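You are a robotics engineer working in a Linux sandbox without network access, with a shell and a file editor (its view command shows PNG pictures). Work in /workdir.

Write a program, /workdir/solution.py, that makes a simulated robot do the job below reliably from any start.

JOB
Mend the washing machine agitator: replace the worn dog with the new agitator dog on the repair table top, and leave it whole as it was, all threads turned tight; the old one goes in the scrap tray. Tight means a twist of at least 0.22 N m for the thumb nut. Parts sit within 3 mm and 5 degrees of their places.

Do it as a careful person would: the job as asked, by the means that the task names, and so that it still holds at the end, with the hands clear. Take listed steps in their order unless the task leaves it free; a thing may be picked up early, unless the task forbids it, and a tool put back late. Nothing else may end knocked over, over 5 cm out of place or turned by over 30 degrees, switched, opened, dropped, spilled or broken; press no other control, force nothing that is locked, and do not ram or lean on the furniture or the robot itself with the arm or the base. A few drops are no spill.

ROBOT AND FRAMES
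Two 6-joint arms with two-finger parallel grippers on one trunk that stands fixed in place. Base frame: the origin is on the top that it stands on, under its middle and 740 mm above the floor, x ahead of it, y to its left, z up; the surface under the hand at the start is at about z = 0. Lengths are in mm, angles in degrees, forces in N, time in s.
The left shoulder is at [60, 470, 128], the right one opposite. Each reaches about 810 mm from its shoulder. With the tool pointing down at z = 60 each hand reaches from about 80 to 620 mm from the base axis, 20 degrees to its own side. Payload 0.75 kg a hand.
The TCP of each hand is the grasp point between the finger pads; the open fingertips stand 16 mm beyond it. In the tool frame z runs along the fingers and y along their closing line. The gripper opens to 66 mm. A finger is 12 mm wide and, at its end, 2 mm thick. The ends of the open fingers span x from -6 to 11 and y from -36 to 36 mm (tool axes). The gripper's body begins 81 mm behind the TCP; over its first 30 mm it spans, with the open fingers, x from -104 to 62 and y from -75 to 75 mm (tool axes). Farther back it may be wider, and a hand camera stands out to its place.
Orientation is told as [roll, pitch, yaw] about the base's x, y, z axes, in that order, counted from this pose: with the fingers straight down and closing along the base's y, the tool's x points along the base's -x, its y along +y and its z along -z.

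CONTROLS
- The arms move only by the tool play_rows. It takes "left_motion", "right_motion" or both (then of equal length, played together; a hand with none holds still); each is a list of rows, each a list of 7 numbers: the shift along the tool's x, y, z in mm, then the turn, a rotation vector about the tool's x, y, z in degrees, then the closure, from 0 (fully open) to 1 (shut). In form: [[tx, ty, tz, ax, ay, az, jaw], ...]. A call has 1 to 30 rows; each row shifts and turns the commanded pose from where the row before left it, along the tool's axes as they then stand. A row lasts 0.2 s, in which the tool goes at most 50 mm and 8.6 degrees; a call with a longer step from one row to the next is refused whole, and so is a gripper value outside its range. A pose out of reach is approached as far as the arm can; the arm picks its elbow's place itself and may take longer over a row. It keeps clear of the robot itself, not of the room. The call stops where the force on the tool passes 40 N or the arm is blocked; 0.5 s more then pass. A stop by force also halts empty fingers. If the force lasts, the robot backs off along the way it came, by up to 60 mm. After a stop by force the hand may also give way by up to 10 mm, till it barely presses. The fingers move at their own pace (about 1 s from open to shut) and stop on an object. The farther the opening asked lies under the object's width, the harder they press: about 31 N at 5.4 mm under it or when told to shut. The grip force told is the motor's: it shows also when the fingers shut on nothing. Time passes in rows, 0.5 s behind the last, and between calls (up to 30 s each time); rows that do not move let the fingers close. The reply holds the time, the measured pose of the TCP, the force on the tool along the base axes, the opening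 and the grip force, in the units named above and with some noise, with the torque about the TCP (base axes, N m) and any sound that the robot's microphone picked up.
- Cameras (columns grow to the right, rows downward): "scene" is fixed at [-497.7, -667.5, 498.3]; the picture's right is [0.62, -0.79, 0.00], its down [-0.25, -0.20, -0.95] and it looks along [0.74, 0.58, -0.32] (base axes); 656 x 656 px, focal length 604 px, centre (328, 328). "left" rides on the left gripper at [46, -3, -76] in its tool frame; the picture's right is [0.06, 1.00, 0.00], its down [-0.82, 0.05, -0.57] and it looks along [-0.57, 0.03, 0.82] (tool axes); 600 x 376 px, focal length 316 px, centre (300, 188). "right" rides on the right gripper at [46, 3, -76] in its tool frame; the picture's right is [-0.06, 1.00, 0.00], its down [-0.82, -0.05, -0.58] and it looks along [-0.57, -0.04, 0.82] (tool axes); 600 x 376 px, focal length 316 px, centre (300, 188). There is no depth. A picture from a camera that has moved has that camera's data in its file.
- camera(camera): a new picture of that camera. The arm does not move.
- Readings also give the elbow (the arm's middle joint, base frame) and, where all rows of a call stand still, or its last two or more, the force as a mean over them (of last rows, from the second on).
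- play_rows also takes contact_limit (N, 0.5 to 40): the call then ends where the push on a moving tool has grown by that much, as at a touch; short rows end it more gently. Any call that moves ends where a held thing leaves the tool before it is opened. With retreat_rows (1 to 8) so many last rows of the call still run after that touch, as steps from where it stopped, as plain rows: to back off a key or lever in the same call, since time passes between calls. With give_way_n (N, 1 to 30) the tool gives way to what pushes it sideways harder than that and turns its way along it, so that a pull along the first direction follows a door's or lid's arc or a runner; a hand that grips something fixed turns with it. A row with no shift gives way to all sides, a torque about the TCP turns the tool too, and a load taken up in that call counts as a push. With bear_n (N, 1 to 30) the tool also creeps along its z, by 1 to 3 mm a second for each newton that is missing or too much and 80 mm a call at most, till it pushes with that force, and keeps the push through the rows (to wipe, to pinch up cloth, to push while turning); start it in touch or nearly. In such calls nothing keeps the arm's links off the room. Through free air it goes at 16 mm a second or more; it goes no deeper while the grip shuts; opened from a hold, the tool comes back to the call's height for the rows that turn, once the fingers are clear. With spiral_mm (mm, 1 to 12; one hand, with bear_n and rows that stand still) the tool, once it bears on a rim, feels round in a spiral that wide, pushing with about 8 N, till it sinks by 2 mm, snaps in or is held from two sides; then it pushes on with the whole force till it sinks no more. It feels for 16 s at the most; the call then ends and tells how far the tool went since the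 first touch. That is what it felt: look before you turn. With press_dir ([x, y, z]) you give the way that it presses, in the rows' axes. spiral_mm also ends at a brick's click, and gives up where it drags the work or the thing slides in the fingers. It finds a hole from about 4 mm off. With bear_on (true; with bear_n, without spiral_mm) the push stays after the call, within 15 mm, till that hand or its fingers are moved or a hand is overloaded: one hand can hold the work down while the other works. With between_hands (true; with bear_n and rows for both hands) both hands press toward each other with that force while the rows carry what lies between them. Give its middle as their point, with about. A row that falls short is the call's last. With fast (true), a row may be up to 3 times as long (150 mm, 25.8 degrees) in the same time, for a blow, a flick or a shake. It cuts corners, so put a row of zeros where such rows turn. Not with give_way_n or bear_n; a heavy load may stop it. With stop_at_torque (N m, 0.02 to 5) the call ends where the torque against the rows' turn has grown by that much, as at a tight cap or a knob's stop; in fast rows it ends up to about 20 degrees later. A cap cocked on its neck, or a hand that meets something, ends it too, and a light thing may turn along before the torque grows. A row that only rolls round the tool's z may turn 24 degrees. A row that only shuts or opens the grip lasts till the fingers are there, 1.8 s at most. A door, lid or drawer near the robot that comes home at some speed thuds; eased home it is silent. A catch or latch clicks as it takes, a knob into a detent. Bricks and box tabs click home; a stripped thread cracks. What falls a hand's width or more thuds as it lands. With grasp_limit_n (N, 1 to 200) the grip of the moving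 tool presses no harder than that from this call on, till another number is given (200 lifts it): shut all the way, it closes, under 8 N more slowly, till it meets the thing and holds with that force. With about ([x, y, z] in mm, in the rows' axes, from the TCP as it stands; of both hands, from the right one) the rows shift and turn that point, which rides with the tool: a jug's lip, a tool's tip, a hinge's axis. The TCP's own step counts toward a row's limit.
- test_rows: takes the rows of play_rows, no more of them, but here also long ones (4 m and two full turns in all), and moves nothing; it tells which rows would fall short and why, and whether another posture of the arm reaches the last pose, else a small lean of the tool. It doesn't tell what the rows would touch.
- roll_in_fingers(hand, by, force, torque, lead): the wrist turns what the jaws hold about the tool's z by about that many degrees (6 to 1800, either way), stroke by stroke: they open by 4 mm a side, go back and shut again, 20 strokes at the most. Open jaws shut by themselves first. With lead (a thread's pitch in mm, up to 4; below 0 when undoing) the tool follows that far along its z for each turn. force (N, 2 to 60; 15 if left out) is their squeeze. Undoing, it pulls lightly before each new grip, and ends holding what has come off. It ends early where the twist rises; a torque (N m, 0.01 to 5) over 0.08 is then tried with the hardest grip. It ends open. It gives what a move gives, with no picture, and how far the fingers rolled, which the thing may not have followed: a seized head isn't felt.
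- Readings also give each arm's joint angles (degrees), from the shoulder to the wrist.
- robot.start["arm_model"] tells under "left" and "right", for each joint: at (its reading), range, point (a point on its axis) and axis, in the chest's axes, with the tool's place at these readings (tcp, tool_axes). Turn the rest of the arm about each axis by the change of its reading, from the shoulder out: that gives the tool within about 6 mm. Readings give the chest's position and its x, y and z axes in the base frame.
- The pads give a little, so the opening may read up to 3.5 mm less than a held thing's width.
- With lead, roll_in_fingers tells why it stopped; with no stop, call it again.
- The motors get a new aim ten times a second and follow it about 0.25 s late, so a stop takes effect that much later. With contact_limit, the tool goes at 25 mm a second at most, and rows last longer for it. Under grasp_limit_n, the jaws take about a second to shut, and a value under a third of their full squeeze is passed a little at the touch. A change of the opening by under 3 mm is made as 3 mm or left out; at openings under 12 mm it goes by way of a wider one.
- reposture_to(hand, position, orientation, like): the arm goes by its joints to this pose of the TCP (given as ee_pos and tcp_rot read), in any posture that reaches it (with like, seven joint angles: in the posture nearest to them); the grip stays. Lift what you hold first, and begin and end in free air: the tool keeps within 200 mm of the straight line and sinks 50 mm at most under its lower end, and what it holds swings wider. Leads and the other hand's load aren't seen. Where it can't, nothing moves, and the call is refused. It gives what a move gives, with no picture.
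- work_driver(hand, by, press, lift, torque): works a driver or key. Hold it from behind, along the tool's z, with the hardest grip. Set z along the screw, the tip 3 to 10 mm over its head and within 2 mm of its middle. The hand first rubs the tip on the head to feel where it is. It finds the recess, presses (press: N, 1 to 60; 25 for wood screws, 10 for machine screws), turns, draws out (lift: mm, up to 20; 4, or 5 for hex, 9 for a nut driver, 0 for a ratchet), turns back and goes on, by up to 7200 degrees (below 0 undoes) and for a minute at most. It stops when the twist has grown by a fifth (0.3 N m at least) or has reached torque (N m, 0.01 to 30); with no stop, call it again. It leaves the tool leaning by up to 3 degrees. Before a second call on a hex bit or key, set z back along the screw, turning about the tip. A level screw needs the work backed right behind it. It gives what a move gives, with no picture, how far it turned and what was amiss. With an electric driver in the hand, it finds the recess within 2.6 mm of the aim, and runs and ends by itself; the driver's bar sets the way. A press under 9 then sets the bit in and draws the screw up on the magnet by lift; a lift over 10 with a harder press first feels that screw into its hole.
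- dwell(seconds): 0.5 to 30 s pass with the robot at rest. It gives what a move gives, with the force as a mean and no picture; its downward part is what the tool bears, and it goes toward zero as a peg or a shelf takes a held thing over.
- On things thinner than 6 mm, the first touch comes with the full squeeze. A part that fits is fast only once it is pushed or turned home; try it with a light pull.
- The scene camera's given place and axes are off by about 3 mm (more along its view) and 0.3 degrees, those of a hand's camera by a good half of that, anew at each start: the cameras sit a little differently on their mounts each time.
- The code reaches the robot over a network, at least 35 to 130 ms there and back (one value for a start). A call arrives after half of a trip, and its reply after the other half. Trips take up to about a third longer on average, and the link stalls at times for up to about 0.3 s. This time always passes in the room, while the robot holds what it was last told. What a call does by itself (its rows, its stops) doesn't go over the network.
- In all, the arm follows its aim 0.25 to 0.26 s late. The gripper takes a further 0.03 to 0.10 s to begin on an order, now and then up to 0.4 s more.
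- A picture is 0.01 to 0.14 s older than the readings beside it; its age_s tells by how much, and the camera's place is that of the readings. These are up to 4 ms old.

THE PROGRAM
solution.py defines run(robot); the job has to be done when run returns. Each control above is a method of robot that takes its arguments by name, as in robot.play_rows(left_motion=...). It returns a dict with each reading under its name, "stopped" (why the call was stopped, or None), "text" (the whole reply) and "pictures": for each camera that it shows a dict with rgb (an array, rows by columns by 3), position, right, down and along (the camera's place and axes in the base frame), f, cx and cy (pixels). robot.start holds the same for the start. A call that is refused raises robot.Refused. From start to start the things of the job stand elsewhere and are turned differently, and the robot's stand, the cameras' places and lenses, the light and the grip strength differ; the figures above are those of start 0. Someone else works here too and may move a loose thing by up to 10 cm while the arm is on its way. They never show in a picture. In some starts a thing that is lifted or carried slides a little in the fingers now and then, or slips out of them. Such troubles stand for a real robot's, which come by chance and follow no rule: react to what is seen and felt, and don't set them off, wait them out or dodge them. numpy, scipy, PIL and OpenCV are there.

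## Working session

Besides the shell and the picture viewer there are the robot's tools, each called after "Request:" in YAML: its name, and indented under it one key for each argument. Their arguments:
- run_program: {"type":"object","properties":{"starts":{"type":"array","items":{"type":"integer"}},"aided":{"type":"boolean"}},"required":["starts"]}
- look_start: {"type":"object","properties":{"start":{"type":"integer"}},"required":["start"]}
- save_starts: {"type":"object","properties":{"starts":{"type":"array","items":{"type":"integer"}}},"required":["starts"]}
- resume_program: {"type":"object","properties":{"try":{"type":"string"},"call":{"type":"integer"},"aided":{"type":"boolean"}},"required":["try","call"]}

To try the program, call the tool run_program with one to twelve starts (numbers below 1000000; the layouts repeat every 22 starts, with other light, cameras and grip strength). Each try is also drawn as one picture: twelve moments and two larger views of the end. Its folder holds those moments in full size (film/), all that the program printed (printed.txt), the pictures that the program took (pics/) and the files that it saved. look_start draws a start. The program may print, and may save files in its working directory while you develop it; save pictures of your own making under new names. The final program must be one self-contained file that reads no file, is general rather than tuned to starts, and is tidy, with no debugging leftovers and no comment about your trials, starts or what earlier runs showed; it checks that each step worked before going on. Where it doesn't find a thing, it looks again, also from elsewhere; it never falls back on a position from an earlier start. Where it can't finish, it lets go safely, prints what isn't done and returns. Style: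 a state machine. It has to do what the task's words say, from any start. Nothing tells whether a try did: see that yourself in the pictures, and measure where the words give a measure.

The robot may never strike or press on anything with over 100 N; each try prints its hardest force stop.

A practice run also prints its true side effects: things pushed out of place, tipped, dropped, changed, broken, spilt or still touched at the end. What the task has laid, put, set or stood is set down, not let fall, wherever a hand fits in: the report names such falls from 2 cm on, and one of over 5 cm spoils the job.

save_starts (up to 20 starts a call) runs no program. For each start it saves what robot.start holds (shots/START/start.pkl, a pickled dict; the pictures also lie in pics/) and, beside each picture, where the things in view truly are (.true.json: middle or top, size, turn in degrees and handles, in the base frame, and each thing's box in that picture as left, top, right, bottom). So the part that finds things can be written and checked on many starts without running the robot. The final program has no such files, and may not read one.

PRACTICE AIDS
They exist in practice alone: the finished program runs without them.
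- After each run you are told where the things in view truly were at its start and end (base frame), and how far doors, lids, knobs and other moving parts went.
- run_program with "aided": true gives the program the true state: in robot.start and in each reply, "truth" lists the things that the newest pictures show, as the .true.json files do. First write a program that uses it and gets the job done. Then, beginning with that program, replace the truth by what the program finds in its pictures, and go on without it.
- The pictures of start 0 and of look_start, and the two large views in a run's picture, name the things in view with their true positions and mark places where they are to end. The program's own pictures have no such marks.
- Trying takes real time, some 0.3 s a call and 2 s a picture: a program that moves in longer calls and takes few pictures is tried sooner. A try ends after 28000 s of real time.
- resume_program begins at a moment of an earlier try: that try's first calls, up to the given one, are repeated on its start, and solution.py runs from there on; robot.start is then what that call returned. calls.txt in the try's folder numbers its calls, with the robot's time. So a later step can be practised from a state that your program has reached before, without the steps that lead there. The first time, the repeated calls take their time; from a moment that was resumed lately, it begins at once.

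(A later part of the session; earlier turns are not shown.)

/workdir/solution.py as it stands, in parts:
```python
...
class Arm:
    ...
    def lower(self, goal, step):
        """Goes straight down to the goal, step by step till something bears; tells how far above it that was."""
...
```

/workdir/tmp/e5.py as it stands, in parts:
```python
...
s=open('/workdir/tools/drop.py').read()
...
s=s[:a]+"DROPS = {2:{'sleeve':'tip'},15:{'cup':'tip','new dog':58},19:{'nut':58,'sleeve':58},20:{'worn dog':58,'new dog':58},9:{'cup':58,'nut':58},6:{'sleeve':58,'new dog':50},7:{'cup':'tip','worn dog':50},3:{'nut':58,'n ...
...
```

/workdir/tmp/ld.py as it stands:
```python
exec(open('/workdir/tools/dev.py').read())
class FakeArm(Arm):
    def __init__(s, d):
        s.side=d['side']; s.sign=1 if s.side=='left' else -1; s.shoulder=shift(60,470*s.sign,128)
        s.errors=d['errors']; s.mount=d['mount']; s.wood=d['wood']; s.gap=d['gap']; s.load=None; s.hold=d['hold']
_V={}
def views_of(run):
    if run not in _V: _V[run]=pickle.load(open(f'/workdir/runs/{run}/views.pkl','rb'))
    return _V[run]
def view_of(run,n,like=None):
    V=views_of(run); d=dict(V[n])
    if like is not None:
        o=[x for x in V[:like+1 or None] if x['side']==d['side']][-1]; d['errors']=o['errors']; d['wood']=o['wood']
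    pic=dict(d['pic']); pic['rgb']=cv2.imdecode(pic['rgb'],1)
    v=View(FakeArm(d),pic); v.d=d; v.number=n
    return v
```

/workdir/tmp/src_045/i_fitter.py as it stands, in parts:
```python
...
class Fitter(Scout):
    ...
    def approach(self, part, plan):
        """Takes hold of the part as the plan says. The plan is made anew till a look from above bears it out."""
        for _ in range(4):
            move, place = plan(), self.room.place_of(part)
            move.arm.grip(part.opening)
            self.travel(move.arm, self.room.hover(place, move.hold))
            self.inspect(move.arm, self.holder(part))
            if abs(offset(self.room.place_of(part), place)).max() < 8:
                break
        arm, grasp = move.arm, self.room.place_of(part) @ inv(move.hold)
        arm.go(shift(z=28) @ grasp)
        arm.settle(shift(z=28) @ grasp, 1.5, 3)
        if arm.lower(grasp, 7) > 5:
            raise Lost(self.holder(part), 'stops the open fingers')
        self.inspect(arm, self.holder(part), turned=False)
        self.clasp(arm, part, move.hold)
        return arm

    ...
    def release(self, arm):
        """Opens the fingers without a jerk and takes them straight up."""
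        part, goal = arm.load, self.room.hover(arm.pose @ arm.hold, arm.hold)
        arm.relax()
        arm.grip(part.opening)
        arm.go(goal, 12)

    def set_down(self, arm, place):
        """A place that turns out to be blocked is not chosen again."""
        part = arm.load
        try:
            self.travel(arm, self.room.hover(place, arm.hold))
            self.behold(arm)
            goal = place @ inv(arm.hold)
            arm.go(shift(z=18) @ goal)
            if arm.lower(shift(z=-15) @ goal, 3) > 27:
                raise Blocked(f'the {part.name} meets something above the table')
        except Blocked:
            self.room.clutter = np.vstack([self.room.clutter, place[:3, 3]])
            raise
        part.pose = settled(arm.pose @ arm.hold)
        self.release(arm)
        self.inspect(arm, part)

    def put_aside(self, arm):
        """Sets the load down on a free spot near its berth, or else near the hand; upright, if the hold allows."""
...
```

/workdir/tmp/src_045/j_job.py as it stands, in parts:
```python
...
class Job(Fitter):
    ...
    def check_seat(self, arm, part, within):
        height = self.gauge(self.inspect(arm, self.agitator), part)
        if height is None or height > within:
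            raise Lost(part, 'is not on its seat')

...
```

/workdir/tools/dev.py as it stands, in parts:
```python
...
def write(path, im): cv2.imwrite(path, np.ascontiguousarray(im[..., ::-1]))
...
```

```bash
cd /workdir; python3 - <<'PY'
import re
p='src/j_job.py'; s=open(p).read()
old="""                self.release(arm)
                self.check_seat(arm, nut, 5)
                return
"""
new="""                self.release(arm)
                return
"""
assert old in s; open(p,'w').write(s.replace(old,new))
p='src/i_fitter.py'; s=open(p).read()
old="if arm.lower(grasp, 7) > 5:"
assert old in s; open(p,'w').write(s.replace(old,"if arm.lower(grasp, 7) > 7:"))
PY
tools/mk.sh; awk 'length>120' solution.py | wc -l; python3 -m pyflakes solution.py 2>&1 | head; grep -n "open(\|truth\|import os\|pickle" solution.py; cat tmp/fin.py
```

```text
1835 solution.py
0
python3.13: No module named pyflakes
import pickle,sys,glob,numpy as np
# first and last true pose of the parts, relative to the base
for run in sorted(glob.glob(f'/workdir/runs/{sys.argv[1]}_*')):
    V=pickle.load(open(run+'/views.pkl','rb')); first={}; last={}
    for n,d in enumerate(V):
        T=d['truth']
        if 'agitator base' not in T: continue
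        b=T['agitator base']
        for k,o in T.items():
            if 'centre' not in o: continue
            r=np.array([o['centre'][0]-b['centre'][0],o['centre'][1]-b['centre'][1],o['foot_top_z'][0],(o['yaw']-b['yaw']+180)%360-180,o['tilt']]) if k!='agitator base' else np.array([*o['centre'][:2],0,o['yaw'],o['tilt']])
            first.setdefault(k,r); last[k]=r
    print(run.split('/')[-1],' | '.join(f"{k.split()[-1]} {(last[k]-first[k]).round(1).tolist()}" for k in ('agitator base','auger sleeve','retainer plate','thumb nut','softener cup','thrust ring') if k in first))
```

Request:
run_program:
  starts: [200,201,202,203,204,205,206,207,208,209,210,211]
  aided: false

```text
start 200: the program ran to its end; ended at 1043 s after 731 calls; force stops 0; side effects: none; picture: runs/046_start200/film.png
truly, at the start (base frame, mm): agitator base middle [86.0, -255.0, 105.0], turned -90.0 degrees; thrust ring middle [86.0, -255.0, 57.0], turned -90.0 degrees; agitator dog middle [237.0, -472.0, 11.0], turned 92.0 degrees; auger sleeve middle [86.0, -255.0, 108.0], turned -90.0 degrees; retainer plate middle [86.0, -255.0, 166.0], turned -90.0 degrees; softener cup middle [86.0, -255.0, 198.0], turned -90.0 degrees; scrap top [129.0, 3.0, 4.0], turned -93.0 degrees; leaflet middle [395.0, -541.0, 133.0], turned -80.0 degrees; washer parts box middle [480.0, 320.0, 40.0], turned -78.0 degrees
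truly, at the end (base frame, mm): agitator base middle [86.0, -257.0, 105.0], turned -90.0 degrees; thrust ring middle [86.0, -258.0, 58.0], turned -90.0 degrees; auger sleeve middle [86.0, -258.0, 108.0], turned -90.0 degrees; retainer plate middle [85.0, -258.0, 166.0], turned -91.0 degrees; softener cup middle [86.0, -257.0, 198.0], turned -91.0 degrees; worn dog middle [129.0, 5.0, 15.0], turned -33.0 degrees; scrap top [129.0, 3.0, 4.0], turned -93.0 degrees; leaflet middle [395.0, -541.0, 133.0], turned -80.0 degrees; washer parts box middle [480.0, 320.0, 40.0], turned -78.0 degrees
While trying to put the worn dog in the scrap tray: the worn dog is not where it was.
The agitator is mended.

start 201: the program ran to its end; ended at 1132 s after 792 calls; force stops 0; side effects: none; picture: runs/046_start201/film.png
truly, at the start (base frame, mm): agitator base middle [103.0, 222.0, 105.0], turned -113.0 degrees; thrust ring middle [103.0, 222.0, 57.0], turned -113.0 degrees; agitator dog middle [271.0, -76.0, 11.0], turned -169.0 degrees; auger sleeve middle [103.0, 222.0, 108.0], turned -113.0 degrees; retainer plate middle [103.0, 222.0, 166.0], turned -113.0 degrees; softener cup middle [103.0, 222.0, 198.0], turned -113.0 degrees; scrap top [260.0, 537.0, 4.0], turned -111.0 degrees; leaflet middle [420.0, -197.0, 133.0], turned -97.0 degrees; scrap tray middle [260.0, 537.0, 11.0], turned -111.0 degrees
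truly, at the end (base frame, mm): agitator base middle [101.0, 222.0, 105.0], turned -116.0 degrees; thrust ring middle [102.0, 222.0, 57.0], turned -117.0 degrees; auger sleeve middle [102.0, 223.0, 108.0], turned -116.0 degrees; softener cup middle [101.0, 222.0, 198.0], turned -112.0 degrees; worn dog middle [256.0, 536.0, 15.0], turned -170.0 degrees; scrap top [260.0, 537.0, 4.0], turned -111.0 degrees; scrap tray middle [260.0, 537.0, 11.0], turned -111.0 degrees; leaflet middle [420.0, -197.0, 133.0], turned -97.0 degrees
While trying to screw the nut tight: the nut is not where it was.
The agitator is mended.

start 202: the program ran to its end; ended at 1103 s after 787 calls; force stops 0; side effects: none; picture: runs/046_start202/film.png
truly, at the start (base frame, mm): agitator base middle [131.0, -230.0, 105.0], turned -128.0 degrees; thrust ring middle [131.0, -230.0, 57.0], turned -128.0 degrees; agitator dog middle [276.0, -449.0, 11.0], turned 84.0 degrees; auger sleeve middle [131.0, -230.0, 108.0], turned -128.0 degrees; retainer plate middle [131.0, -230.0, 166.0], turned -128.0 degrees; softener cup middle [131.0, -230.0, 198.0], turned -128.0 degrees; washer parts box middle [530.0, 320.0, 40.0], turned -78.0 degrees; leaflet middle [441.0, -528.0, 133.0], turned -92.0 degrees
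truly, at the end (base frame, mm): agitator base middle [131.0, -229.0, 105.0], turned -130.0 degrees; thrust ring middle [132.0, -229.0, 57.0], turned -130.0 degrees; auger sleeve middle [131.0, -229.0, 108.0], turned -130.0 degrees; retainer plate middle [131.0, -229.0, 166.0], turned -131.0 degrees; softener cup middle [131.0, -229.0, 198.0], turned -129.0 degrees; worn dog middle [150.0, 128.0, 15.0], turned 27.0 degrees; scrap top [146.0, 127.0, 4.0], turned -123.0 degrees; leaflet middle [441.0, -528.0, 133.0], turned -92.0 degrees; washer parts box middle [530.0, 320.0, 40.0], turned -78.0 degrees
While trying to put the worn dog in the scrap tray: the worn dog is not where it was.
The agitator is mended.

start 203: the program ran to its end; ended at 1035 s after 723 calls; force stops 0; side effects: none; picture: runs/046_start203/film.png
truly, at the start (base frame, mm): agitator base middle [107.0, -213.0, 105.0], turned -57.0 degrees; thrust ring middle [107.0, -213.0, 57.0], turned -57.0 degrees; agitator dog middle [270.0, -486.0, 11.0], turned -122.0 degrees; auger sleeve middle [107.0, -213.0, 108.0], turned -57.0 degrees; retainer plate middle [107.0, -213.0, 166.0], turned -57.0 degrees; softener cup middle [107.0, -213.0, 198.0], turned -57.0 degrees; washer parts box middle [530.0, 320.0, 40.0], turned -78.0 degrees; leaflet middle [440.0, -599.0, 133.0], turned -90.0 degrees
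truly, at the end (base frame, mm): agitator base middle [107.0, -213.0, 105.0], turned -59.0 degrees; thrust ring middle [108.0, -213.0, 57.0], turned -59.0 degrees; auger sleeve middle [107.0, -213.0, 108.0], turned -59.0 degrees; retainer plate middle [107.0, -213.0, 166.0], turned -59.0 degrees; softener cup middle [107.0, -213.0, 198.0], turned -57.0 degrees; worn dog middle [203.0, 93.0, 15.0], turned -178.0 degrees; scrap top [204.0, 95.0, 4.0], turned -87.0 degrees; leaflet middle [440.0, -599.0, 133.0], turned -90.0 degrees; washer parts box middle [530.0, 320.0, 40.0], turned -78.0 degrees
The agitator is mended.

start 204: the program ran to its end; ended at 1186 s after 809 calls; force stops 0; side effects: none; picture: runs/046_start204/film.png
truly, at the start (base frame, mm): agitator base middle [249.0, 17.0, 105.0], turned -87.0 degrees; thrust ring middle [249.0, 17.0, 57.0], turned -87.0 degrees; agitator dog middle [158.0, -273.0, 11.0], turned 50.0 degrees; auger sleeve middle [249.0, 17.0, 108.0], turned -87.0 degrees; retainer plate middle [249.0, 17.0, 166.0], turned -87.0 degrees; softener cup middle [249.0, 17.0, 198.0], turned -87.0 degrees; scrap top [371.0, 261.0, 4.0], turned -129.0 degrees; scrap tray middle [371.0, 261.0, 11.0], turned -129.0 degrees; leaflet middle [409.0, -355.0, 133.0], turned -90.0 degrees
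truly, at the end (base frame, mm): agitator base middle [251.0, 18.0, 105.0], turned -87.0 degrees; thrust ring middle [251.0, 18.0, 57.0], turned -88.0 degrees; auger sleeve middle [251.0, 18.0, 108.0], turned -88.0 degrees; retainer plate middle [251.0, 18.0, 166.0], turned -89.0 degrees; softener cup middle [251.0, 18.0, 198.0], turned -87.0 degrees; leaflet middle [409.0, -355.0, 133.0], turned -90.0 degrees; scrap tray middle [371.0, 261.0, 11.0], turned -129.0 degrees
While trying to set in the new dog: the new dog is not where it was.
The agitator is mended.

start 205: the program ran to its end; ended at 1052 s after 715 calls; force stops 0; side effects: none; picture: runs/046_start205/film.png
truly, at the start (base frame, mm): agitator base middle [203.0, 244.0, 105.0], turned -55.0 degrees; thrust ring middle [203.0, 244.0, 57.0], turned -55.0 degrees; agitator dog middle [212.0, -98.0, 11.0], turned 154.0 degrees; auger sleeve middle [203.0, 244.0, 108.0], turned -55.0 degrees; retainer plate middle [203.0, 244.0, 166.0], turned -55.0 degrees; softener cup middle [203.0, 244.0, 198.0], turned -55.0 degrees; scrap top [270.0, 486.0, 4.0], turned -80.0 degrees; scrap tray middle [270.0, 486.0, 11.0], turned -80.0 degrees; leaflet middle [429.0, -154.0, 133.0], turned -98.0 degrees
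truly, at the end (base frame, mm): agitator base middle [202.0, 244.0, 105.0], turned -56.0 degrees; thrust ring middle [202.0, 244.0, 57.0], turned -56.0 degrees; auger sleeve middle [202.0, 245.0, 108.0], turned -55.0 degrees; retainer plate middle [202.0, 244.0, 166.0], turned -55.0 degrees; softener cup middle [202.0, 244.0, 198.0], turned -54.0 degrees; scrap tray middle [270.0, 486.0, 11.0], turned -80.0 degrees
While trying to set in the new dog: the new dog is not where it was.
The agitator is mended.

start 206: the program ran to its end; ended at 916 s after 434 calls; force stops 0; side effects: none; picture: runs/046_start206/film.png
truly, at the start (base frame, mm): agitator base middle [166.0, 186.0, 105.0], turned -106.0 degrees; thrust ring middle [166.0, 186.0, 57.0], turned -106.0 degrees; agitator dog middle [140.0, 11.0, 11.0], turned 71.0 degrees; auger sleeve middle [166.0, 186.0, 108.0], turned -106.0 degrees; retainer plate middle [166.0, 186.0, 166.0], turned -106.0 degrees; softener cup middle [166.0, 186.0, 198.0], turned -106.0 degrees; scrap top [364.0, 425.0, 4.0], turned -63.0 degrees; scrap tray middle [364.0, 425.0, 11.0], turned -63.0 degrees; washer parts box middle [530.0, 720.0, 40.0], turned -78.0 degrees
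truly, at the end (base frame, mm): agitator base middle [175.0, 229.0, 105.0], turned -106.0 degrees; thrust ring middle [175.0, 229.0, 58.0], turned -106.0 degrees; agitator dog middle [140.0, 11.0, 11.0], turned 71.0 degrees; auger sleeve middle [175.0, 229.0, 108.0], turned -106.0 degrees; retainer plate middle [76.0, 320.0, 10.0], turned -152.0 degrees; softener cup middle [408.0, 602.0, 37.0], turned -46.0 degrees; scrap top [364.0, 425.0, 4.0], turned -63.0 degrees; scrap tray middle [364.0, 425.0, 11.0], turned -63.0 degrees
While trying to take off the retainer: the retainer has left the fingers.
While trying to take off the retainer: the retainer cannot be found.
While trying to take off the retainer: the retainer cannot be found.
While trying to take off the retainer: the retainer cannot be found.
While trying to take off the retainer: the retainer cannot be found.
While trying to take off the retainer: the retainer cannot be found.
Not done: take off the retainer; take off the sleeve; put the worn dog in the scrap tray; set in the new dog; put on the sleeve; put on the retainer; screw the nut tight; press on the cup; slide the agitator back.

start 207: the program ran to its end; ended at 1192 s after 818 calls; force stops 0; side effects: none; picture: runs/046_start207/film.png
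truly, at the start (base frame, mm): agitator base middle [197.0, -115.0, 105.0], turned -95.0 degrees; thrust ring middle [197.0, -115.0, 57.0], turned -95.0 degrees; agitator dog middle [200.0, -362.0, 11.0], turned -146.0 degrees; auger sleeve middle [197.0, -115.0, 108.0], turned -95.0 degrees; retainer plate middle [197.0, -115.0, 166.0], turned -95.0 degrees; softener cup middle [197.0, -115.0, 198.0], turned -95.0 degrees; scrap top [212.0, 225.0, 4.0], turned -107.0 degrees; leaflet middle [443.0, -407.0, 133.0], turned -87.0 degrees; washer parts box middle [530.0, 420.0, 40.0], turned -78.0 degrees; scrap tray middle [212.0, 225.0, 11.0], turned -107.0 degrees
truly, at the end (base frame, mm): agitator base middle [198.0, -114.0, 105.0], turned -95.0 degrees; thrust ring middle [199.0, -115.0, 57.0], turned -96.0 degrees; auger sleeve middle [198.0, -115.0, 108.0], turned -98.0 degrees; retainer plate middle [198.0, -115.0, 165.0], turned -97.0 degrees; softener cup middle [198.0, -114.0, 198.0], turned -95.0 degrees; worn dog middle [210.0, 224.0, 15.0], turned -47.0 degrees; scrap top [212.0, 225.0, 4.0], turned -107.0 degrees; leaflet middle [443.0, -407.0, 133.0], turned -87.0 degrees; washer parts box middle [530.0, 420.0, 40.0], turned -78.0 degrees; scrap tray middle [212.0, 225.0, 11.0], turned -107.0 degrees
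While trying to take off the cup: the cup is stuck.
While trying to take off the cup: the cup is stuck.
The agitator is mended.

start 208: the program ran to its end; ended at 1008 s after 717 calls; force stops 0; side effects: none; picture: runs/046_start208/film.png
truly, at the start (base frame, mm): agitator base middle [204.0, 224.0, 105.0], turned -54.0 degrees; thrust ring middle [204.0, 224.0, 57.0], turned -54.0 degrees; agitator dog middle [171.0, -53.0, 11.0], turned -124.0 degrees; auger sleeve middle [204.0, 224.0, 108.0], turned -54.0 degrees; retainer plate middle [204.0, 224.0, 166.0], turned -54.0 degrees; softener cup middle [204.0, 224.0, 198.0], turned -54.0 degrees; scrap tray middle [279.0, 531.0, 11.0], turned -90.0 degrees
truly, at the end (base frame, mm): agitator base middle [202.0, 227.0, 105.0], turned -55.0 degrees; thrust ring middle [201.0, 227.0, 57.0], turned -55.0 degrees; auger sleeve middle [201.0, 228.0, 108.0], turned -55.0 degrees; retainer plate middle [202.0, 227.0, 166.0], turned -55.0 degrees; softener cup middle [202.0, 227.0, 198.0], turned -50.0 degrees; scrap tray middle [279.0, 531.0, 11.0], turned -90.0 degrees
The agitator is mended.

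start 209: the program ran to its end; ended at 1086 s after 735 calls; force stops 0; side effects: none; picture: runs/046_start209/film.png
truly, at the start (base frame, mm): agitator base middle [77.0, 231.0, 105.0], turned -143.0 degrees; thrust ring middle [77.0, 231.0, 57.0], turned -143.0 degrees; agitator dog middle [217.0, -67.0, 11.0], turned 102.0 degrees; auger sleeve middle [77.0, 231.0, 108.0], turned -143.0 degrees; retainer plate middle [77.0, 231.0, 166.0], turned -143.0 degrees; softener cup middle [77.0, 231.0, 198.0], turned -143.0 degrees; scrap top [239.0, 477.0, 4.0], turned -87.0 degrees; scrap tray middle [239.0, 477.0, 11.0], turned -87.0 degrees; leaflet middle [472.0, -136.0, 133.0], turned -73.0 degrees
truly, at the end (base frame, mm): agitator base middle [77.0, 231.0, 105.0], turned -144.0 degrees; thrust ring middle [77.0, 231.0, 58.0], turned -144.0 degrees; auger sleeve middle [76.0, 230.0, 108.0], turned -142.0 degrees; retainer plate middle [76.0, 231.0, 166.0], turned -143.0 degrees; softener cup middle [77.0, 231.0, 198.0], turned -141.0 degrees; worn dog middle [236.0, 478.0, 15.0], turned 154.0 degrees; scrap top [239.0, 477.0, 4.0], turned -87.0 degrees; scrap tray middle [239.0, 477.0, 11.0], turned -87.0 degrees
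The agitator is mended.

start 210: the program ran to its end; ended at 1345 s after 664 calls; force stops 0; side effects: none; picture: runs/046_start210/film.png
truly, at the start (base frame, mm): agitator base middle [195.0, 7.0, 105.0], turned -106.0 degrees; thrust ring middle [195.0, 7.0, 57.0], turned -106.0 degrees; agitator dog middle [235.0, -280.0, 11.0], turned 149.0 degrees; auger sleeve middle [195.0, 7.0, 108.0], turned -106.0 degrees; retainer plate middle [195.0, 7.0, 166.0], turned -106.0 degrees; softener cup middle [195.0, 7.0, 198.0], turned -106.0 degrees; scrap top [313.0, 289.0, 4.0], turned -83.0 degrees; scrap tray middle [313.0, 289.0, 11.0], turned -83.0 degrees; leaflet middle [448.0, -371.0, 133.0], turned -91.0 degrees
truly, at the end (base frame, mm): agitator base middle [273.0, 92.0, 105.0], turned -106.0 degrees; thrust ring middle [273.0, 93.0, 58.0], turned -106.0 degrees; dog carrier middle [272.0, 92.0, 113.0], turned -105.0 degrees; agitator dog middle [265.0, 65.0, 123.0], turned -105.0 degrees; agitator dog middle [299.0, 84.0, 123.0], turned -15.0 degrees; agitator dog middle [279.0, 118.0, 123.0], turned 75.0 degrees; agitator dog middle [245.0, 99.0, 123.0], turned 164.0 degrees; auger sleeve middle [509.0, 401.0, 53.0], turned -40.0 degrees; retainer plate middle [165.0, 271.0, 10.0], turned -166.0 degrees; thumb nut middle [294.0, 447.0, 9.0], turned 14.0 degrees; softener cup middle [420.0, 469.0, 37.0], turned 74.0 degrees; worn dog middle [311.0, 291.0, 15.0], turned 127.0 degrees; scrap top [311.0, 289.0, 4.0], turned -81.0 degrees; leaflet middle [448.0, -371.0, 133.0], turned -91.0 degrees; scrap tray middle [311.0, 289.0, 11.0], turned -81.0 degrees; washer parts box middle [531.0, 538.0, 40.0], turned -69.0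 degrees
While trying to put on the sleeve: the sleeve has left the fingers.
While trying to put on the sleeve: the sleeve cannot be found.
While trying to put on the sleeve: the sleeve cannot be found.
While trying to put on the sleeve: the sleeve cannot be found.
While trying to put on the sleeve: the sleeve cannot be found.
While trying to put on the sleeve: the sleeve cannot be found.
Not done: put on the sleeve; put on the retainer; screw the nut tight; press on the cup; slide the agitator back.

start 211: the program ran to its end; ended at 1098 s after 768 calls; force stops 0; side effects: none; picture: runs/046_start211/film.png
truly, at the start (base frame, mm): agitator base middle [131.0, -220.0, 105.0], turned -118.0 degrees; thrust ring middle [131.0, -220.0, 57.0], turned -118.0 degrees; agitator dog middle [240.0, -414.0, 11.0], turned -165.0 degrees; auger sleeve middle [131.0, -220.0, 108.0], turned -118.0 degrees; retainer plate middle [131.0, -220.0, 166.0], turned -118.0 degrees; softener cup middle [131.0, -220.0, 198.0], turned -118.0 degrees; scrap top [251.0, 28.0, 4.0], turned -64.0 degrees; leaflet middle [412.0, -406.0, 133.0], turned -85.0 degrees; washer parts box middle [530.0, 320.0, 40.0], turned -78.0 degrees
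truly, at the end (base frame, mm): agitator base middle [131.0, -221.0, 105.0], turned -121.0 degrees; thrust ring middle [130.0, -221.0, 57.0], turned -122.0 degrees; auger sleeve middle [130.0, -222.0, 108.0], turned -121.0 degrees; retainer plate middle [131.0, -221.0, 166.0], turned -120.0 degrees; softener cup middle [131.0, -221.0, 198.0], turned -117.0 degrees; worn dog middle [247.0, 36.0, 15.0], turned -94.0 degrees; scrap top [251.0, 28.0, 4.0], turned -64.0 degrees; leaflet middle [412.0, -406.0, 133.0], turned -85.0 degrees; washer parts box middle [530.0, 320.0, 40.0], turned -78.0 degrees
While trying to press on the cup: the cup is not where it was.
The agitator is mended.
```

View /workdir/runs/046_start206/film.png

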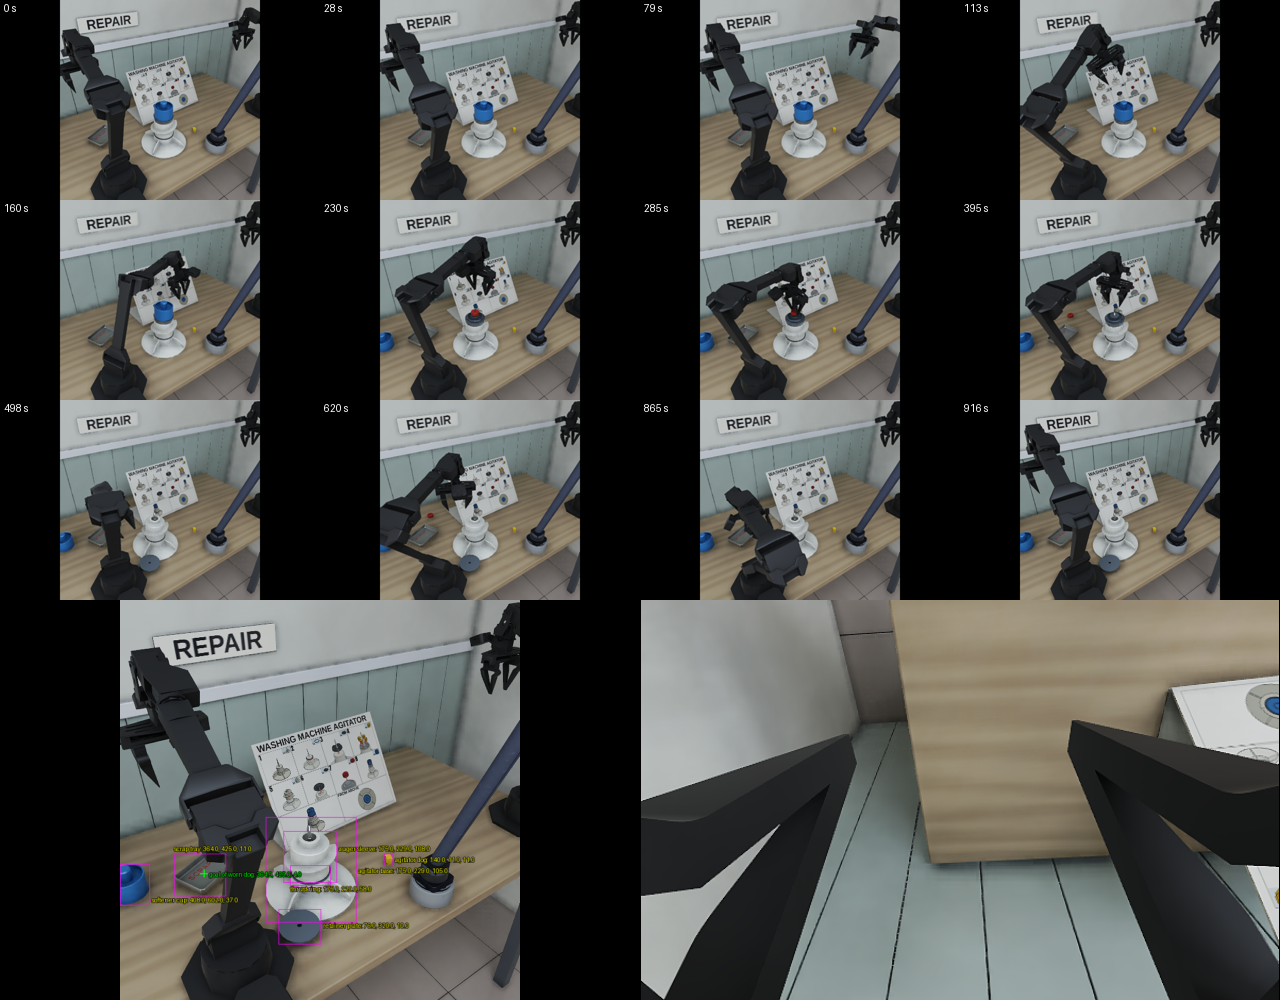

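View /workdir/runs/046_start210/film.png

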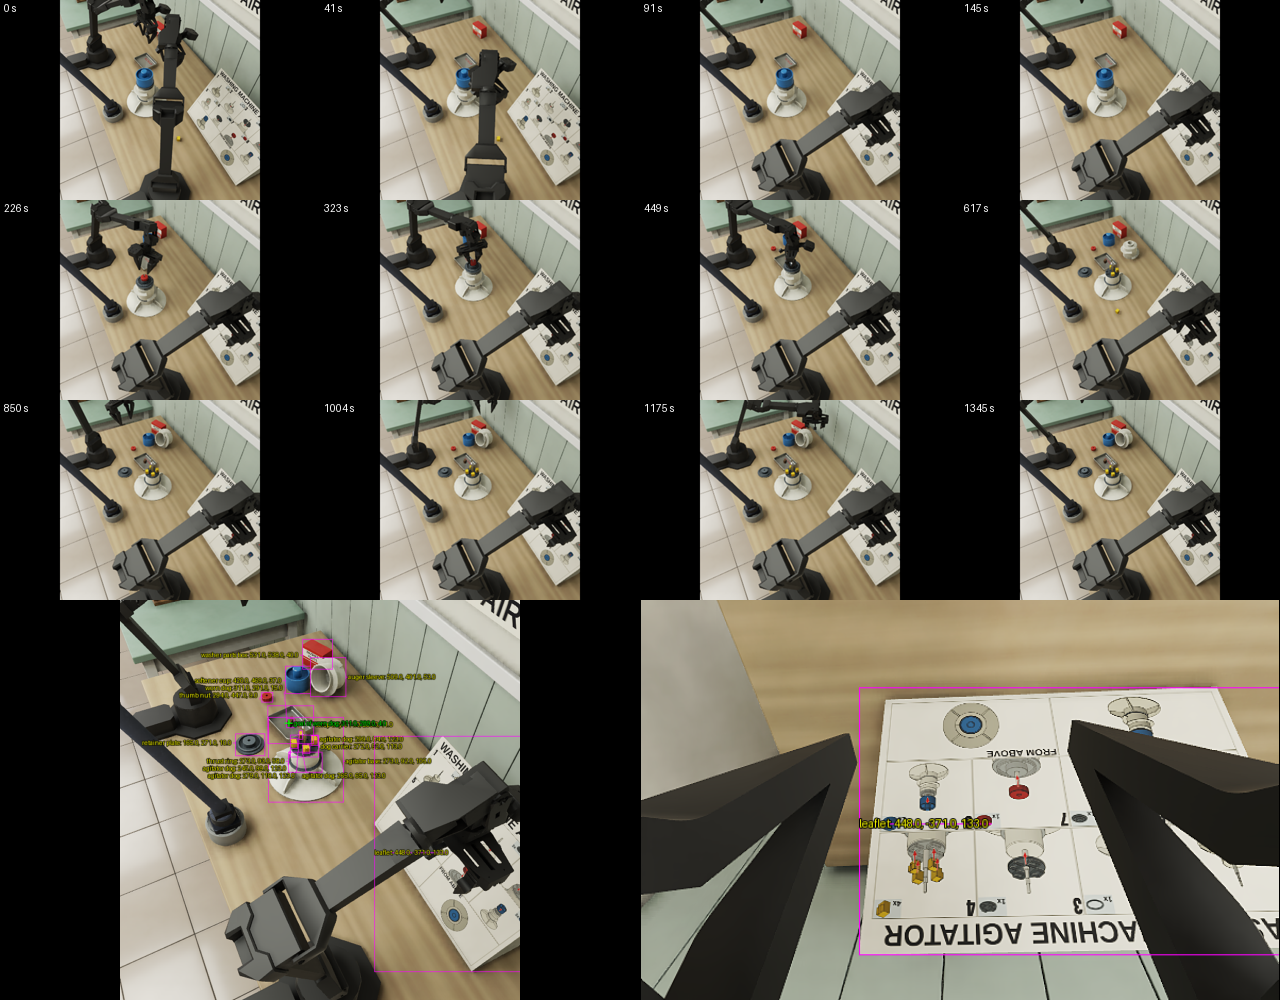

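```bash
cd /workdir; ls runs/046_start206 runs/046_start206/pics | head -150 | tr '\n' ' '; echo; sed -n 1,5p runs/046_start206/calls.txt | cut -c1-300; cat tools/hooks.py
```

```text
runs/046_start206: calls.txt film film.png pics printed.txt solution.py  runs/046_start206/pics: 000_left.json 000_left.png 000_right.json 000_right.png 000_scene.json 000_scene.png 004_left.json 004_left.png 006_left.json 006_left.png 009_left.json 009_left.png 011_left.json 011_left.png 014_left.json 014_left.png 016_left.json 016_left.png 021_right.json 021_right.png 024_right.json 024_right.png 026_right.json 026_right.png 029_right.json 029_right.png 031_right.json 031_right.png 034_right.json 034_right.png 037_right.json 037_right.png 040_right.json 040_right.png 042_right.json 042_right.png 045_right.json 045_right.png 049_left.json 049_left.png 052_left.json 052_left.png 056_left.json 056_left.png 060_left.json 060_left.png 064_right.json 064_right.png 068_left.json 068_left.png 072_left.json 072_left.png 076_left.json 076_left.png 083_left.json 083_left.png 091_left.json 091_left.png 096_left.json 096_left.png 111_left.json 111_left.png 115_left.json 115_left.png 122_left.json 122_left.png 133_left.json 133_left.png 136_left.json 136_left.png 139_left.json 139_left.png 141_left.json 141_left.png 143_left.json 143_left.png 146_left.json 146_left.png 148_left.json 148_left.png 151_left.json 151_left.png 158_left.json 158_left.png 165_left.json 165_left.png 174_left.json 174_left.png 182_left.json 182_left.png 191_left.json 191_left.png 204_left.json 204_left.png 215_left.json 215_left.png 227_left.json 227_left.png 239_left.json 239_left.png 242_left.json 242_left.png 258_left.json 258_left.png 263_left.json 263_left.png 271_left.json 271_left.png 281_left.json 281_left.png 288_left.json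 288_left.png 290_left.json 290_left.png 293_left.json 293_left.png 296_left.json 296_left.png 298_left.json 298_left.png 300_left.json 300_left.png 302_left.json 302_left.png 304_left.json 304_left.png 307_left.json 307_left.png 310_left.json 310_left.png 313_left.json 313_left.png 315_left.json 315_left.png 317_left.json 317_left.png 320_left.json 320_left.png 324_left.json 324_left.png 326_left.json 
1 1.6 s play_rows
2 5.8 s play_rows
3 5.8 s camera
4 8.8 s play_rows
5 8.9 s camera
import resource, pickle, time, os, traceback, sys
np.set_printoptions(precision=2, suppress=True, linewidth=200)
_S = dict(calls=0, t=0., truth={}, pics=0, depth=0, t0=time.time(), views=[], fit=None)
_out = open('out.txt', 'w'); os.makedirs('fits', exist_ok=True)
NAMES = {'agitator': 'agitator base', 'new dog': 'agitator dog', 'cup': 'softener cup', 'nut': 'thumb nut', 'retainer': 'retainer plate', 'sleeve': 'auger sleeve', 'scrap tray': 'scrap tray', 'leaflet': 'leaflet'}
def log(*a): print(f"[{_S['calls']} t{_S['t']:.0f} r{time.time()-_S['t0']:.0f}]" + ' ' * _S['depth'], *a, file=_out, flush=True)
def P(p): return 'None' if p is None else f"({p[0,3]:.1f},{p[1,3]:.1f},{p[2,3]:.1f}|{yaw_of(p):.1f},{min(tilt_of(p),180-tilt_of(p)):.1f})"
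def true_of(name):
    for k, o in _S['truth'].items():
        if 'centre' in o and (k == NAMES.get(name) or (name == 'worn dog' and 'worn' in k)): return f"T({o['centre'][0]:.0f},{o['centre'][1]:.0f},{o['foot_top_z'][0]:.0f}|{o['yaw']:.0f},{o['tilt']})"
    return ''
class Proxy:
    def __init__(s, r): s.r, s.start, s.Refused = r, r.start, r.Refused
    def __getattr__(s, n):
        def f(**k):
            r = getattr(s.r, n)(**k); _S['calls'] += 1; _S['t'] = r.get('t', _S['t'])
            if n == 'camera': _S['truth'] = {o['name']: o for o in r.get('truth') or []}; _S['pic'] = r['pictures'][k['camera']]
            for line in r['text'].split('\n'):
                if 'heard' in line or 'stopped' in line or 'reach' in line: log('>>', line[:200])
            return r
        return f
def wrap(cls, name, after=None):
    f = getattr(cls, name)
    def g(self, *a, **k):
        d = ' '.join(getattr(x, 'name', None) or getattr(x, 'side', None) or (P(x) if np.shape(x) == (4, 4) else f'{x:.1f}' if isinstance(x, (int, float)) else '') for x in a if not isinstance(x, (list, tuple)))
        if not after: log(name, d)
        _S['depth'] += 1
        try: r = f(self, *a, **k)
        finally: _S['depth'] -= 1
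        if after: log(name, d, '->', after(self, r, *a))
        return r
    setattr(cls, name, g)
def overlay(tag):
    if not _S['fit']: return ''
    v, shape, fit, blockers = _S['fit']; _S['fit'] = None; n = f"{v.number:03d}_{tag.replace(' ', '')}"
    im = cv2.resize(v.rgb, None, fx=2, fy=2, interpolation=cv2.INTER_CUBIC)
    if fit.pose is not None:
        for p in v.pixels(v.edges(shape, fit.pose, blockers)[0], fit.pose): cv2.circle(im, tuple(int(x) for x in np.round(((p + .5) * 2 - .5) * 16)), 12, (255, 0, 255), -1, cv2.LINE_AA, 4)
    im = np.ascontiguousarray(im[::-1, ::-1, ::-1]); cv2.putText(im, n, (6, 30), 0, 1, (0, 255, 0), 2); cv2.imwrite(f'fits/{n}.jpg', im)
    return f'#{v.number} e{fit.edges:.2f} c{fit.colour:.2f} all{_S.pop("all", "")}'
_refine = View.refine
def refine(self, shape, pose, expected, slack, blockers=(), *a, **k):
    fit = _refine(self, shape, pose, expected, slack, blockers, *a, **k); b = _S['fit']
    _S.setdefault('all', []).append(round(float(fit.edges), 2))
    if not b or b[0] is not self or fit.edges + fit.colour / 4 > b[2].edges + b[2].colour / 4: _S['fit'] = (self, shape, fit, blockers)
    return fit
View.refine = refine
_look = Arm.look
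def look(self):
    v = _look(self); v.number = len(_S['views']); pic = dict(_S['pic']); pic['rgb'] = cv2.imencode('.png', pic['rgb'])[1]
    _S['views'].append(dict(side=self.side, pic=pic, gap=self.gap, errors=self.errors.copy(), mount=self.mount, wood=self.wood, truth=_S['truth'], load=self.load and self.load.name, hold=self.hold, call=_S['calls'],
                            things={t.name: t.pose for t in JOB.room.standing()}, parts={p.name: p.seat for p in JOB.agitator.parts}))
    return v
Arm.look = look
wrap(Scout, 'sight', lambda s, r, v, t, *a: f"{r} {P(t.pose)} {true_of(t.name)} {overlay(t.name)}")
wrap(Scout, 'gauge', lambda s, r, v, t: f"{r if r is None else round(r, 2)} seat {t.seat[2,3]:.1f} {true_of(t.name)} {overlay('gauge' + t.name)}")
_behold = Scout.behold
def behold(self, arm):
    before = arm.hold
    try: return _behold(self, arm)
    finally: log('behold', arm.load.name, 'change', offset(arm.hold, before), 'hold', arm.hold[:3, 3], P(arm.pose @ arm.hold), true_of(arm.load.name), overlay('held' + arm.load.name))
Scout.behold = behold
wrap(Calibration, 'add', lambda s, r, v, sh: f"{r} {v.arm.side} {P(s.stands[-1])} {true_of('agitator')} {overlay('cal')} " + (str(v.arm.errors[:9]) if r else ''))
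wrap(Scout, 'fly', lambda s, r, a, g: f"miss {offset(a.pose, g)[:3]} q {a.joints.round()}")
wrap(Arm, 'lower', lambda s, r, *a: f"{r:.1f} at {P(s.pose)} F {s.lift}")
wrap(Arm, 'settle', lambda s, r, g, *a: f"{offset(s.pose, g)}")
wrap(Arm, 'grip', lambda s, r, *a: f"{s.gap} {P(s.pose)}")
wrap(Fitter, 'turn_nut', lambda s, r, a, *k: f"{r} j6 {a.joints[5]:.0f} tq {a.torque} F {a.lift} {P(a.pose)} seat {s.room.nut.seat[2,3]:.1f}")
wrap(Fitter, 'press_cup', lambda s, r, a: f"F {a.lift} {P(a.pose @ a.hold)}")
wrap(Arm, 'pull', lambda s, r, *a: f"{r} F {s.lift} {P(s.pose)}")
wrap(Room, 'workplace', lambda s, r, *a: f"{r[0].side} {P(r[1])} " + ' '.join(p.name + P(p.berth) for p in s.agitator.parts))
for _n in ('calibrate', 'survey', 'slide_out', 'take_off', 'unscrew', 'scrap_dog', 'put_on', 'screw_on', 'press_on', 'recover', 'withdraw'): wrap(Job, _n)
for _n in ('slide', 'insert', 'set_down', 'approach', 'lift', 'release'): wrap(Fitter, _n)
wrap(Scout, 'locate'); wrap(Scout, 'mounted')
wrap(Fitter, 'tighten_nut', lambda s, r, a: f'{r} j6 {a.joints[5]:.0f} tq {a.torque} F {a.lift}')
_print = print
def print(*a, **k):
    if 'file' not in k: log('!!', *a)
    _print(*a, **k)
def things(job):
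    r = job.room
    return {t.name: t for t in (r.agitator, r.tray, r.leaflet, r.cup, r.nut, r.retainer, r.sleeve, r.worn_dog, r.new_dog)}
def snapshot(job):
    d = dict(state=job.state.name, arms=[{k: (v and v.name if k == 'load' else v) for k, v in vars(a).items() if k != 'robot'} for a in job.arms],
             things={n: {k: v for k, v in vars(t).items() if k in ('pose', 'seat', 'berth')} for n, t in things(job).items()},
             parts=[p.name for p in job.agitator.parts], clutter=job.room.clutter, stands=job.calibration.stands,
             sightings=[(s.arm.side, *s[1:]) for s in job.calibration.sightings], worker=job.worker and job.worker.side,
             home=job.home, workplace=job.workplace, lane=job.room.lane, wall=job.room.wall, table=job.room.table, start={k: {a: b for a, b in v.items() if a != 'rgb'} for k, v in _S['start'].items()})
    pickle.dump(d, open(f"snap_{_S['calls']}_{job.state.name}.pkl", 'wb'))
def restore(robot, run, call):
    import glob
    d = pickle.load(open(glob.glob(f'/workdir/runs/{run}/snap_{call}_*.pkl')[0], 'rb'))
    robot.start = dict(robot.start, pictures=d['start']); job = Job(robot); T = things(job); A = {a.side: a for a in job.arms}
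    for a, v in zip(job.arms, d['arms']): vars(a).update(v); a.load = T.get(v['load'])
    for n, v in d['things'].items(): vars(T[n]).update(v)
    job.agitator.parts[:] = [T[n] for n in d['parts']]; job.room.clutter = d['clutter']; job.calibration.stands = d['stands']
    job.calibration.sightings = [Sighting(A[s[0]], *s[1:]) for s in d['sightings']]
    job.worker, job.home, job.workplace, job.state = A.get(d['worker']), d['home'], d['workplace'], State[d['state']]; job.room.wall, job.room.table, job.room.lane = d['wall'], d['table'], d['lane']
    _S['calls'] = call
    return job
RESUME = None; STOP = None
class Halt(BaseException): pass
def run(robot):
    global JOB
    try:
        robot = Proxy(robot)
        JOB = restore(robot, *RESUME) if RESUME else Job(robot); _S['start'] = robot.start['pictures']
        def entered(action):
            def f():
                log('STATE', JOB.state.name, f'cpu {time.process_time():.0f}', 'mem', resource.getrusage(0).ru_maxrss // 1024); snapshot(JOB)
                if JOB.state.name == STOP: raise Halt
                action()
            return f
        JOB.machine = {k: (entered(a), n) for k, (a, n) in JOB.machine.items()}
        JOB.run()
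    except Halt: pass
    except Exception: log(traceback.format_exc()); _print(traceback.format_exc()[-600:])
    finally: log('end', f'cpu {time.process_time():.0f}', 'mem', resource.getrusage(0).ru_maxrss // 1024); pickle.dump(_S['views'], open('views.pkl', 'wb'))
```

```bash
cd /workdir; cat tools/drop.py; cat tmp/slips.py; cat tmp/sn.py; sed -n 255,295p runs/046_start206/calls.txt | cut -c1-200; cat runs/046_start206/pics/288_left.json | head -50; cat runs/046_start206/printed.txt
```

```text
DROPS = {2:{'sleeve':'tip'},15:{'cup':'tip','new dog':58},19:{'nut':58,'sleeve':58},20:{'worn dog':58,'new dog':58},9:{'cup':58,'nut':58},6:{'sleeve':58,'new dog':50},7:{'cup':'tip','worn dog':50},3:{'nut':58,'new dog':58},12:{'cup':'tip','sleeve':58},16:{'sleeve':'tip'},1:{'nut':50,'new dog':60},4:{'retainer':60,'new dog':55}}
def start_number(robot):
    best = None
    for n in range(22):
        d = pickle.load(open(f'/workdir/shots/{n}/start.pkl', 'rb'))
        e = sum(norm(np.subtract(d[k], robot.start[k])) for k in ('left_ee_pos', 'right_ee_pos')) + norm(np.subtract(d['pictures']['scene']['position'], robot.start['pictures']['scene']['position']))
        if best is None or e < best[0]: best = (e, n)
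    return best[1]
def drop(self, arm):
    if 'start' not in _D: _D['start'] = start_number(arm.robot); _D['todo'] = list(DROPS.get(_D['start'], ())); log('start number', _D['start'])
    part = arm.load
    if part.name not in _D['todo']: return
    if DROPS[_D['start']][part.name] == 'tip': return 'tip'
    _D['todo'].remove(part.name); rng = np.random.default_rng(_D['start'] + len(part.name))
    spots, cramped = self.room.spots(part); spots = spots[cramped < 1]
    c = shift(z=part.grip * 0.45)
    poses = shift(z=part.radius + 35) @ spots @ turn(2, rng.uniform(0, 60)) @ turn(1, DROPS[_D['start']][part.name]) @ inv(c)
    tools = poses @ inv(arm.hold); e = self.room.effort(arm, tools, arm.gap, part) + rng.uniform(0, 4, len(tools)) + apart(tools, arm.pose) / 150
    for i in np.argsort(e)[:5]:
        try: self.travel(arm, tools[i]); break
        except Blocked: pass
    log('DROP', part.name, P(arm.pose @ arm.hold))
    arm.robot.play_rows(**{arm.side + '_motion': [[0, 0, 0, 0, 0, 0, 0.]]}); arm.send(arm.command[None])
_D = {}
_set_down, _insert = Fitter.set_down, Fitter.insert
def set_down(self, arm, place):
    how, part = drop(self, arm), arm.load
    _set_down(self, arm, place)
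    if how == 'tip':
        _D['todo'].remove(part.name); spots, cr = self.room.spots(part, 45); log('DROP tip', part.name)
        plan = functools.partial(self.room.plan, self.arms, part, spots @ part.flanks[0], cr * 3 + apart(spots, part.pose) / 200)
        _set_down(self, self.take(part, plan), plan().goal)
        raise Lost(part, 'was tipped by the hook')
def insert(self, arm, part, high): drop(self, arm); return _insert(self, arm, part, high)
Fitter.set_down, Fitter.insert = set_down, insert
wrap(Fitter, 'stand_up')
import glob,re
for f in sorted(glob.glob('/workdir/runs/0[23]*/out.txt')):
    L=open(f).read().split('\n')
    for k,l in enumerate(L):
        m=re.search(r'to (.*): the (.*) has left the fingers',l)
        if m and not any('DROP' in x for x in L[k-3:k]):
            ctx=[x for x in L[:k] if re.search(r'\] +(lift|set_down|insert|slide|approach|turn_nut|behold|fly|lower|pull|press_cup) ',x)][-1]
            nxt=[re.search(r'T\(.*?\)',x) for x in L[k:k+40] if re.search(rf'(sight|gauge) +{m[2]}',x)]
            print(f.split('/')[-2],m[1][:22],'|',m[2],'|',re.sub(r' +',' ',ctx.split(']',1)[1])[:70],'|',[n[0] for n in nxt if n][:1])
exec(open('/workdir/tmp/ld.py').read())
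import time
def load(run, call=None, state=None):
    fs=sorted(glob.glob(f'/workdir/runs/{run}/snap_{call if call is not None else "*"}_{state or "*"}.pkl'),key=lambda f:int(f.split('snap_')[1].split('_')[0]))
    d=pickle.load(open(fs[0],'rb')); R=Room(); T={t.name:t for t in (R.cup,R.nut,R.retainer,R.sleeve,R.worn_dog,R.new_dog,R.agitator,R.tray,R.leaflet)}
    arms=[]
    for v in d['arms']:
        a=Arm.__new__(Arm); a.shunned=[]; vars(a).update(v); a.load=T.get(v['load']); arms.append(a)
    for n,v in d['things'].items():
        for k in ('pose','seat'):
            if k in v: setattr(T[n],k,v[k])
    R.agitator.parts[:]=[T[n] for n in d['parts']]; R.clutter=d['clutter']
    if 'wall' in d: R.wall,R.table=d['wall'],d['table']
    else: R.note_table([view_of(run,n,14+8) for n in range(12)])
    return R,arms,d
def xy(p): return 'None' if p is None else f"({p[0,3]:.0f},{p[1,3]:.0f},{yaw_of(p):.0f})"
255 427.1 s camera
256 433.8 s play_rows
257 437.7 s play_rows
258 437.7 s camera
259 442.7 s play_rows
260 442.7 s camera
261 449.0 s play_rows
262 449.1 s camera
263 453.8 s play_rows
264 453.8 s camera
265 458.8 s play_rows
266 458.8 s camera
267 465.6 s play_rows
268 465.6 s camera
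269 468.3 s play_rows
270 468.3 s camera
271 475.5 s play_rows
272 478.9 s play_rows
273 478.9 s camera
274 482.1 s play_rows
275 484.8 s play_rows
276 484.9 s camera
277 488.8 s play_rows
278 488.8 s camera
279 491.5 s play_rows
280 491.6 s camera
281 497.8 s play_rows
282 497.8 s camera
283 499.4 s play_rows
284 500.2 s play_rows
285 504.4 s play_rows
286 504.4 s camera
287 510.7 s play_rows
288 510.7 s camera
289 516.3 s play_rows
290 516.3 s camera
291 523.1 s play_rows
292 526.8 s play_rows
293 526.9 s camera
294 531.8 s play_rows
295 531.9 s camera
{"position": [120.5, 353.6, 282.9], "right": [0.8764, 0.4815, -0.0026], "down": [0.4049, -0.7341, 0.5452], "along": [0.2607, -0.4788, -0.8383], "f": 316.0, "cx": 300.0, "cy": 188.0, "age_s": 0.048}While trying to take off the retainer: the retainer has left the fingers.
While trying to take off the retainer: the retainer cannot be found.
While trying to take off the retainer: the retainer cannot be found.
While trying to take off the retainer: the retainer cannot be found.
While trying to take off the retainer: the retainer cannot be found.
While trying to take off the retainer: the retainer cannot be found.
Not done: take off the retainer; take off the sleeve; put the worn dog in the scrap tray; set in the new dog; put on the sleeve; put on the retainer; screw the nut tight; press on the cup; slide the agitator back.
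```

```bash
cd /workdir; ls runs/046_start210/pics/*.png | sed 's/.*\///' | tr '\n' ' ' | cut -c1-3000; echo; ls runs/046_start210/film; cat tmp/z3.py; cat tmp/g.py
```

```text
000_left.png 000_right.png 000_scene.png 004_left.png 006_left.png 009_left.png 011_left.png 014_left.png 016_left.png 022_right.png 024_right.png 027_right.png 029_right.png 032_right.png 034_right.png 037_right.png 040_right.png 043_right.png 046_right.png 050_left.png 053_left.png 055_left.png 059_left.png 064_right.png 068_left.png 072_right.png 077_left.png 087_left.png 102_left.png 106_left.png 120_left.png 125_left.png 132_left.png 142_left.png 145_left.png 148_left.png 150_left.png 152_left.png 154_left.png 157_left.png 160_left.png 168_left.png 176_left.png 187_left.png 198_left.png 209_left.png 219_left.png 233_left.png 247_left.png 259_left.png 262_left.png 276_left.png 280_left.png 290_left.png 301_left.png 304_left.png 318_left.png 323_left.png 331_left.png 339_left.png 343_left.png 355_left.png 359_left.png 362_left.png 371_left.png 378_left.png 381_left.png 383_left.png 397_left.png 401_left.png 403_left.png 407_right.png 415_right.png 424_right.png 426_right.png 441_right.png 447_left.png 456_left.png 467_left.png 471_left.png 473_left.png 474_left.png 486_left.png 487_left.png 506_left.png 508_left.png 512_left.png 520_left.png 529_left.png 537_left.png 539_left.png 542_left.png 544_left.png 547_left.png 549_left.png 551_left.png 554_left.png 556_left.png 559_left.png 561_left.png 564_left.png 566_left.png 568_left.png 573_left.png 575_left.png 577_left.png 580_left.png 582_left.png 584_left.png 587_left.png 589_left.png 592_left.png 594_left.png 596_left.png 598_left.png 601_left.png 603_left.png 605_left.png 609_left.png 611_left.png 613_left.png 616_left.png 619_left.png 621_left.png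 623_left.png 625_left.png 628_left.png 631_left.png 634_left.png 636_left.png 638_left.png 640_left.png 642_left.png 646_left.png 648_left.png 650_left.png 654_left.png 656_left.png 658_left.png 660_left.png 662_left.png 665_left.png 667_left.png 670_left.png 672_left.png 675_left.png 677_left.png 679_left.png 683_left.png 685_left.png 687_left.png 691_left.png 693_left.png 695_left.png 697_left.png 699_left.png 701_left.png 704_left.png 707_left.png 711_left.png 713_left.png 715_left.png 717_left.png 

00_0s.png
01_41s.png
02_91s.png
03_145s.png
04_226s.png
05_323s.png
06_449s.png
07_617s.png
08_850s.png
09_1004s.png
10_1175s.png
11_1345s.png
exec(open('/workdir/tmp/ld.py').read())
import sys,re
ims=[]
for a in sys.argv[1:]:
    run,n,*r=a.split(':'); v=view_of(run,int(n)); size=float(r[0]) if r else 26
    l=[l for l in open(f'/workdir/runs/{run}/out.txt') if f'#{n} ' in l][-1]
    p=np.array([float(x) for x in re.findall(r'(?<!T)\(([-\d.]+),([-\d.]+),([-\d.]+)\|',l)[-1]]); t=re.search(r'T\((.*?)\)',l)
    if p[2]<10: p[2]=9
    c=v.pixels(p[None])[0]; h=size*v.focal/norm(v.pose[:3,3]-p)
    im=dots(v.rgb,[],4,np.r_[c-h,c+h].astype(int),'',0.8); im=cv2.resize(im,(330,330),interpolation=cv2.INTER_CUBIC); cv2.putText(im,f'{run[4:]} {n} {t and t[1]}',(4,16),0,.5,(0,255,0),1); ims.append(im)
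write('/workdir/tmp/m.png',grid(ims,4))
import sys,cv2,numpy as np,glob
run=sys.argv[1]; cols=int(sys.argv[2]); sc=float(sys.argv[3])
ims=[]
for n in sys.argv[4:]:
    for f in sorted(glob.glob(f'/workdir/runs/{run}/fits/{n}*')): ims.append(cv2.resize(cv2.imread(f),None,fx=sc,fy=sc,interpolation=cv2.INTER_AREA))
while len(ims)%cols: ims.append(ims[0]*0)
cv2.imwrite('/workdir/tmp/m.png',np.vstack([np.hstack(ims[i:i+cols]) for i in range(0,len(ims),cols)]))
```

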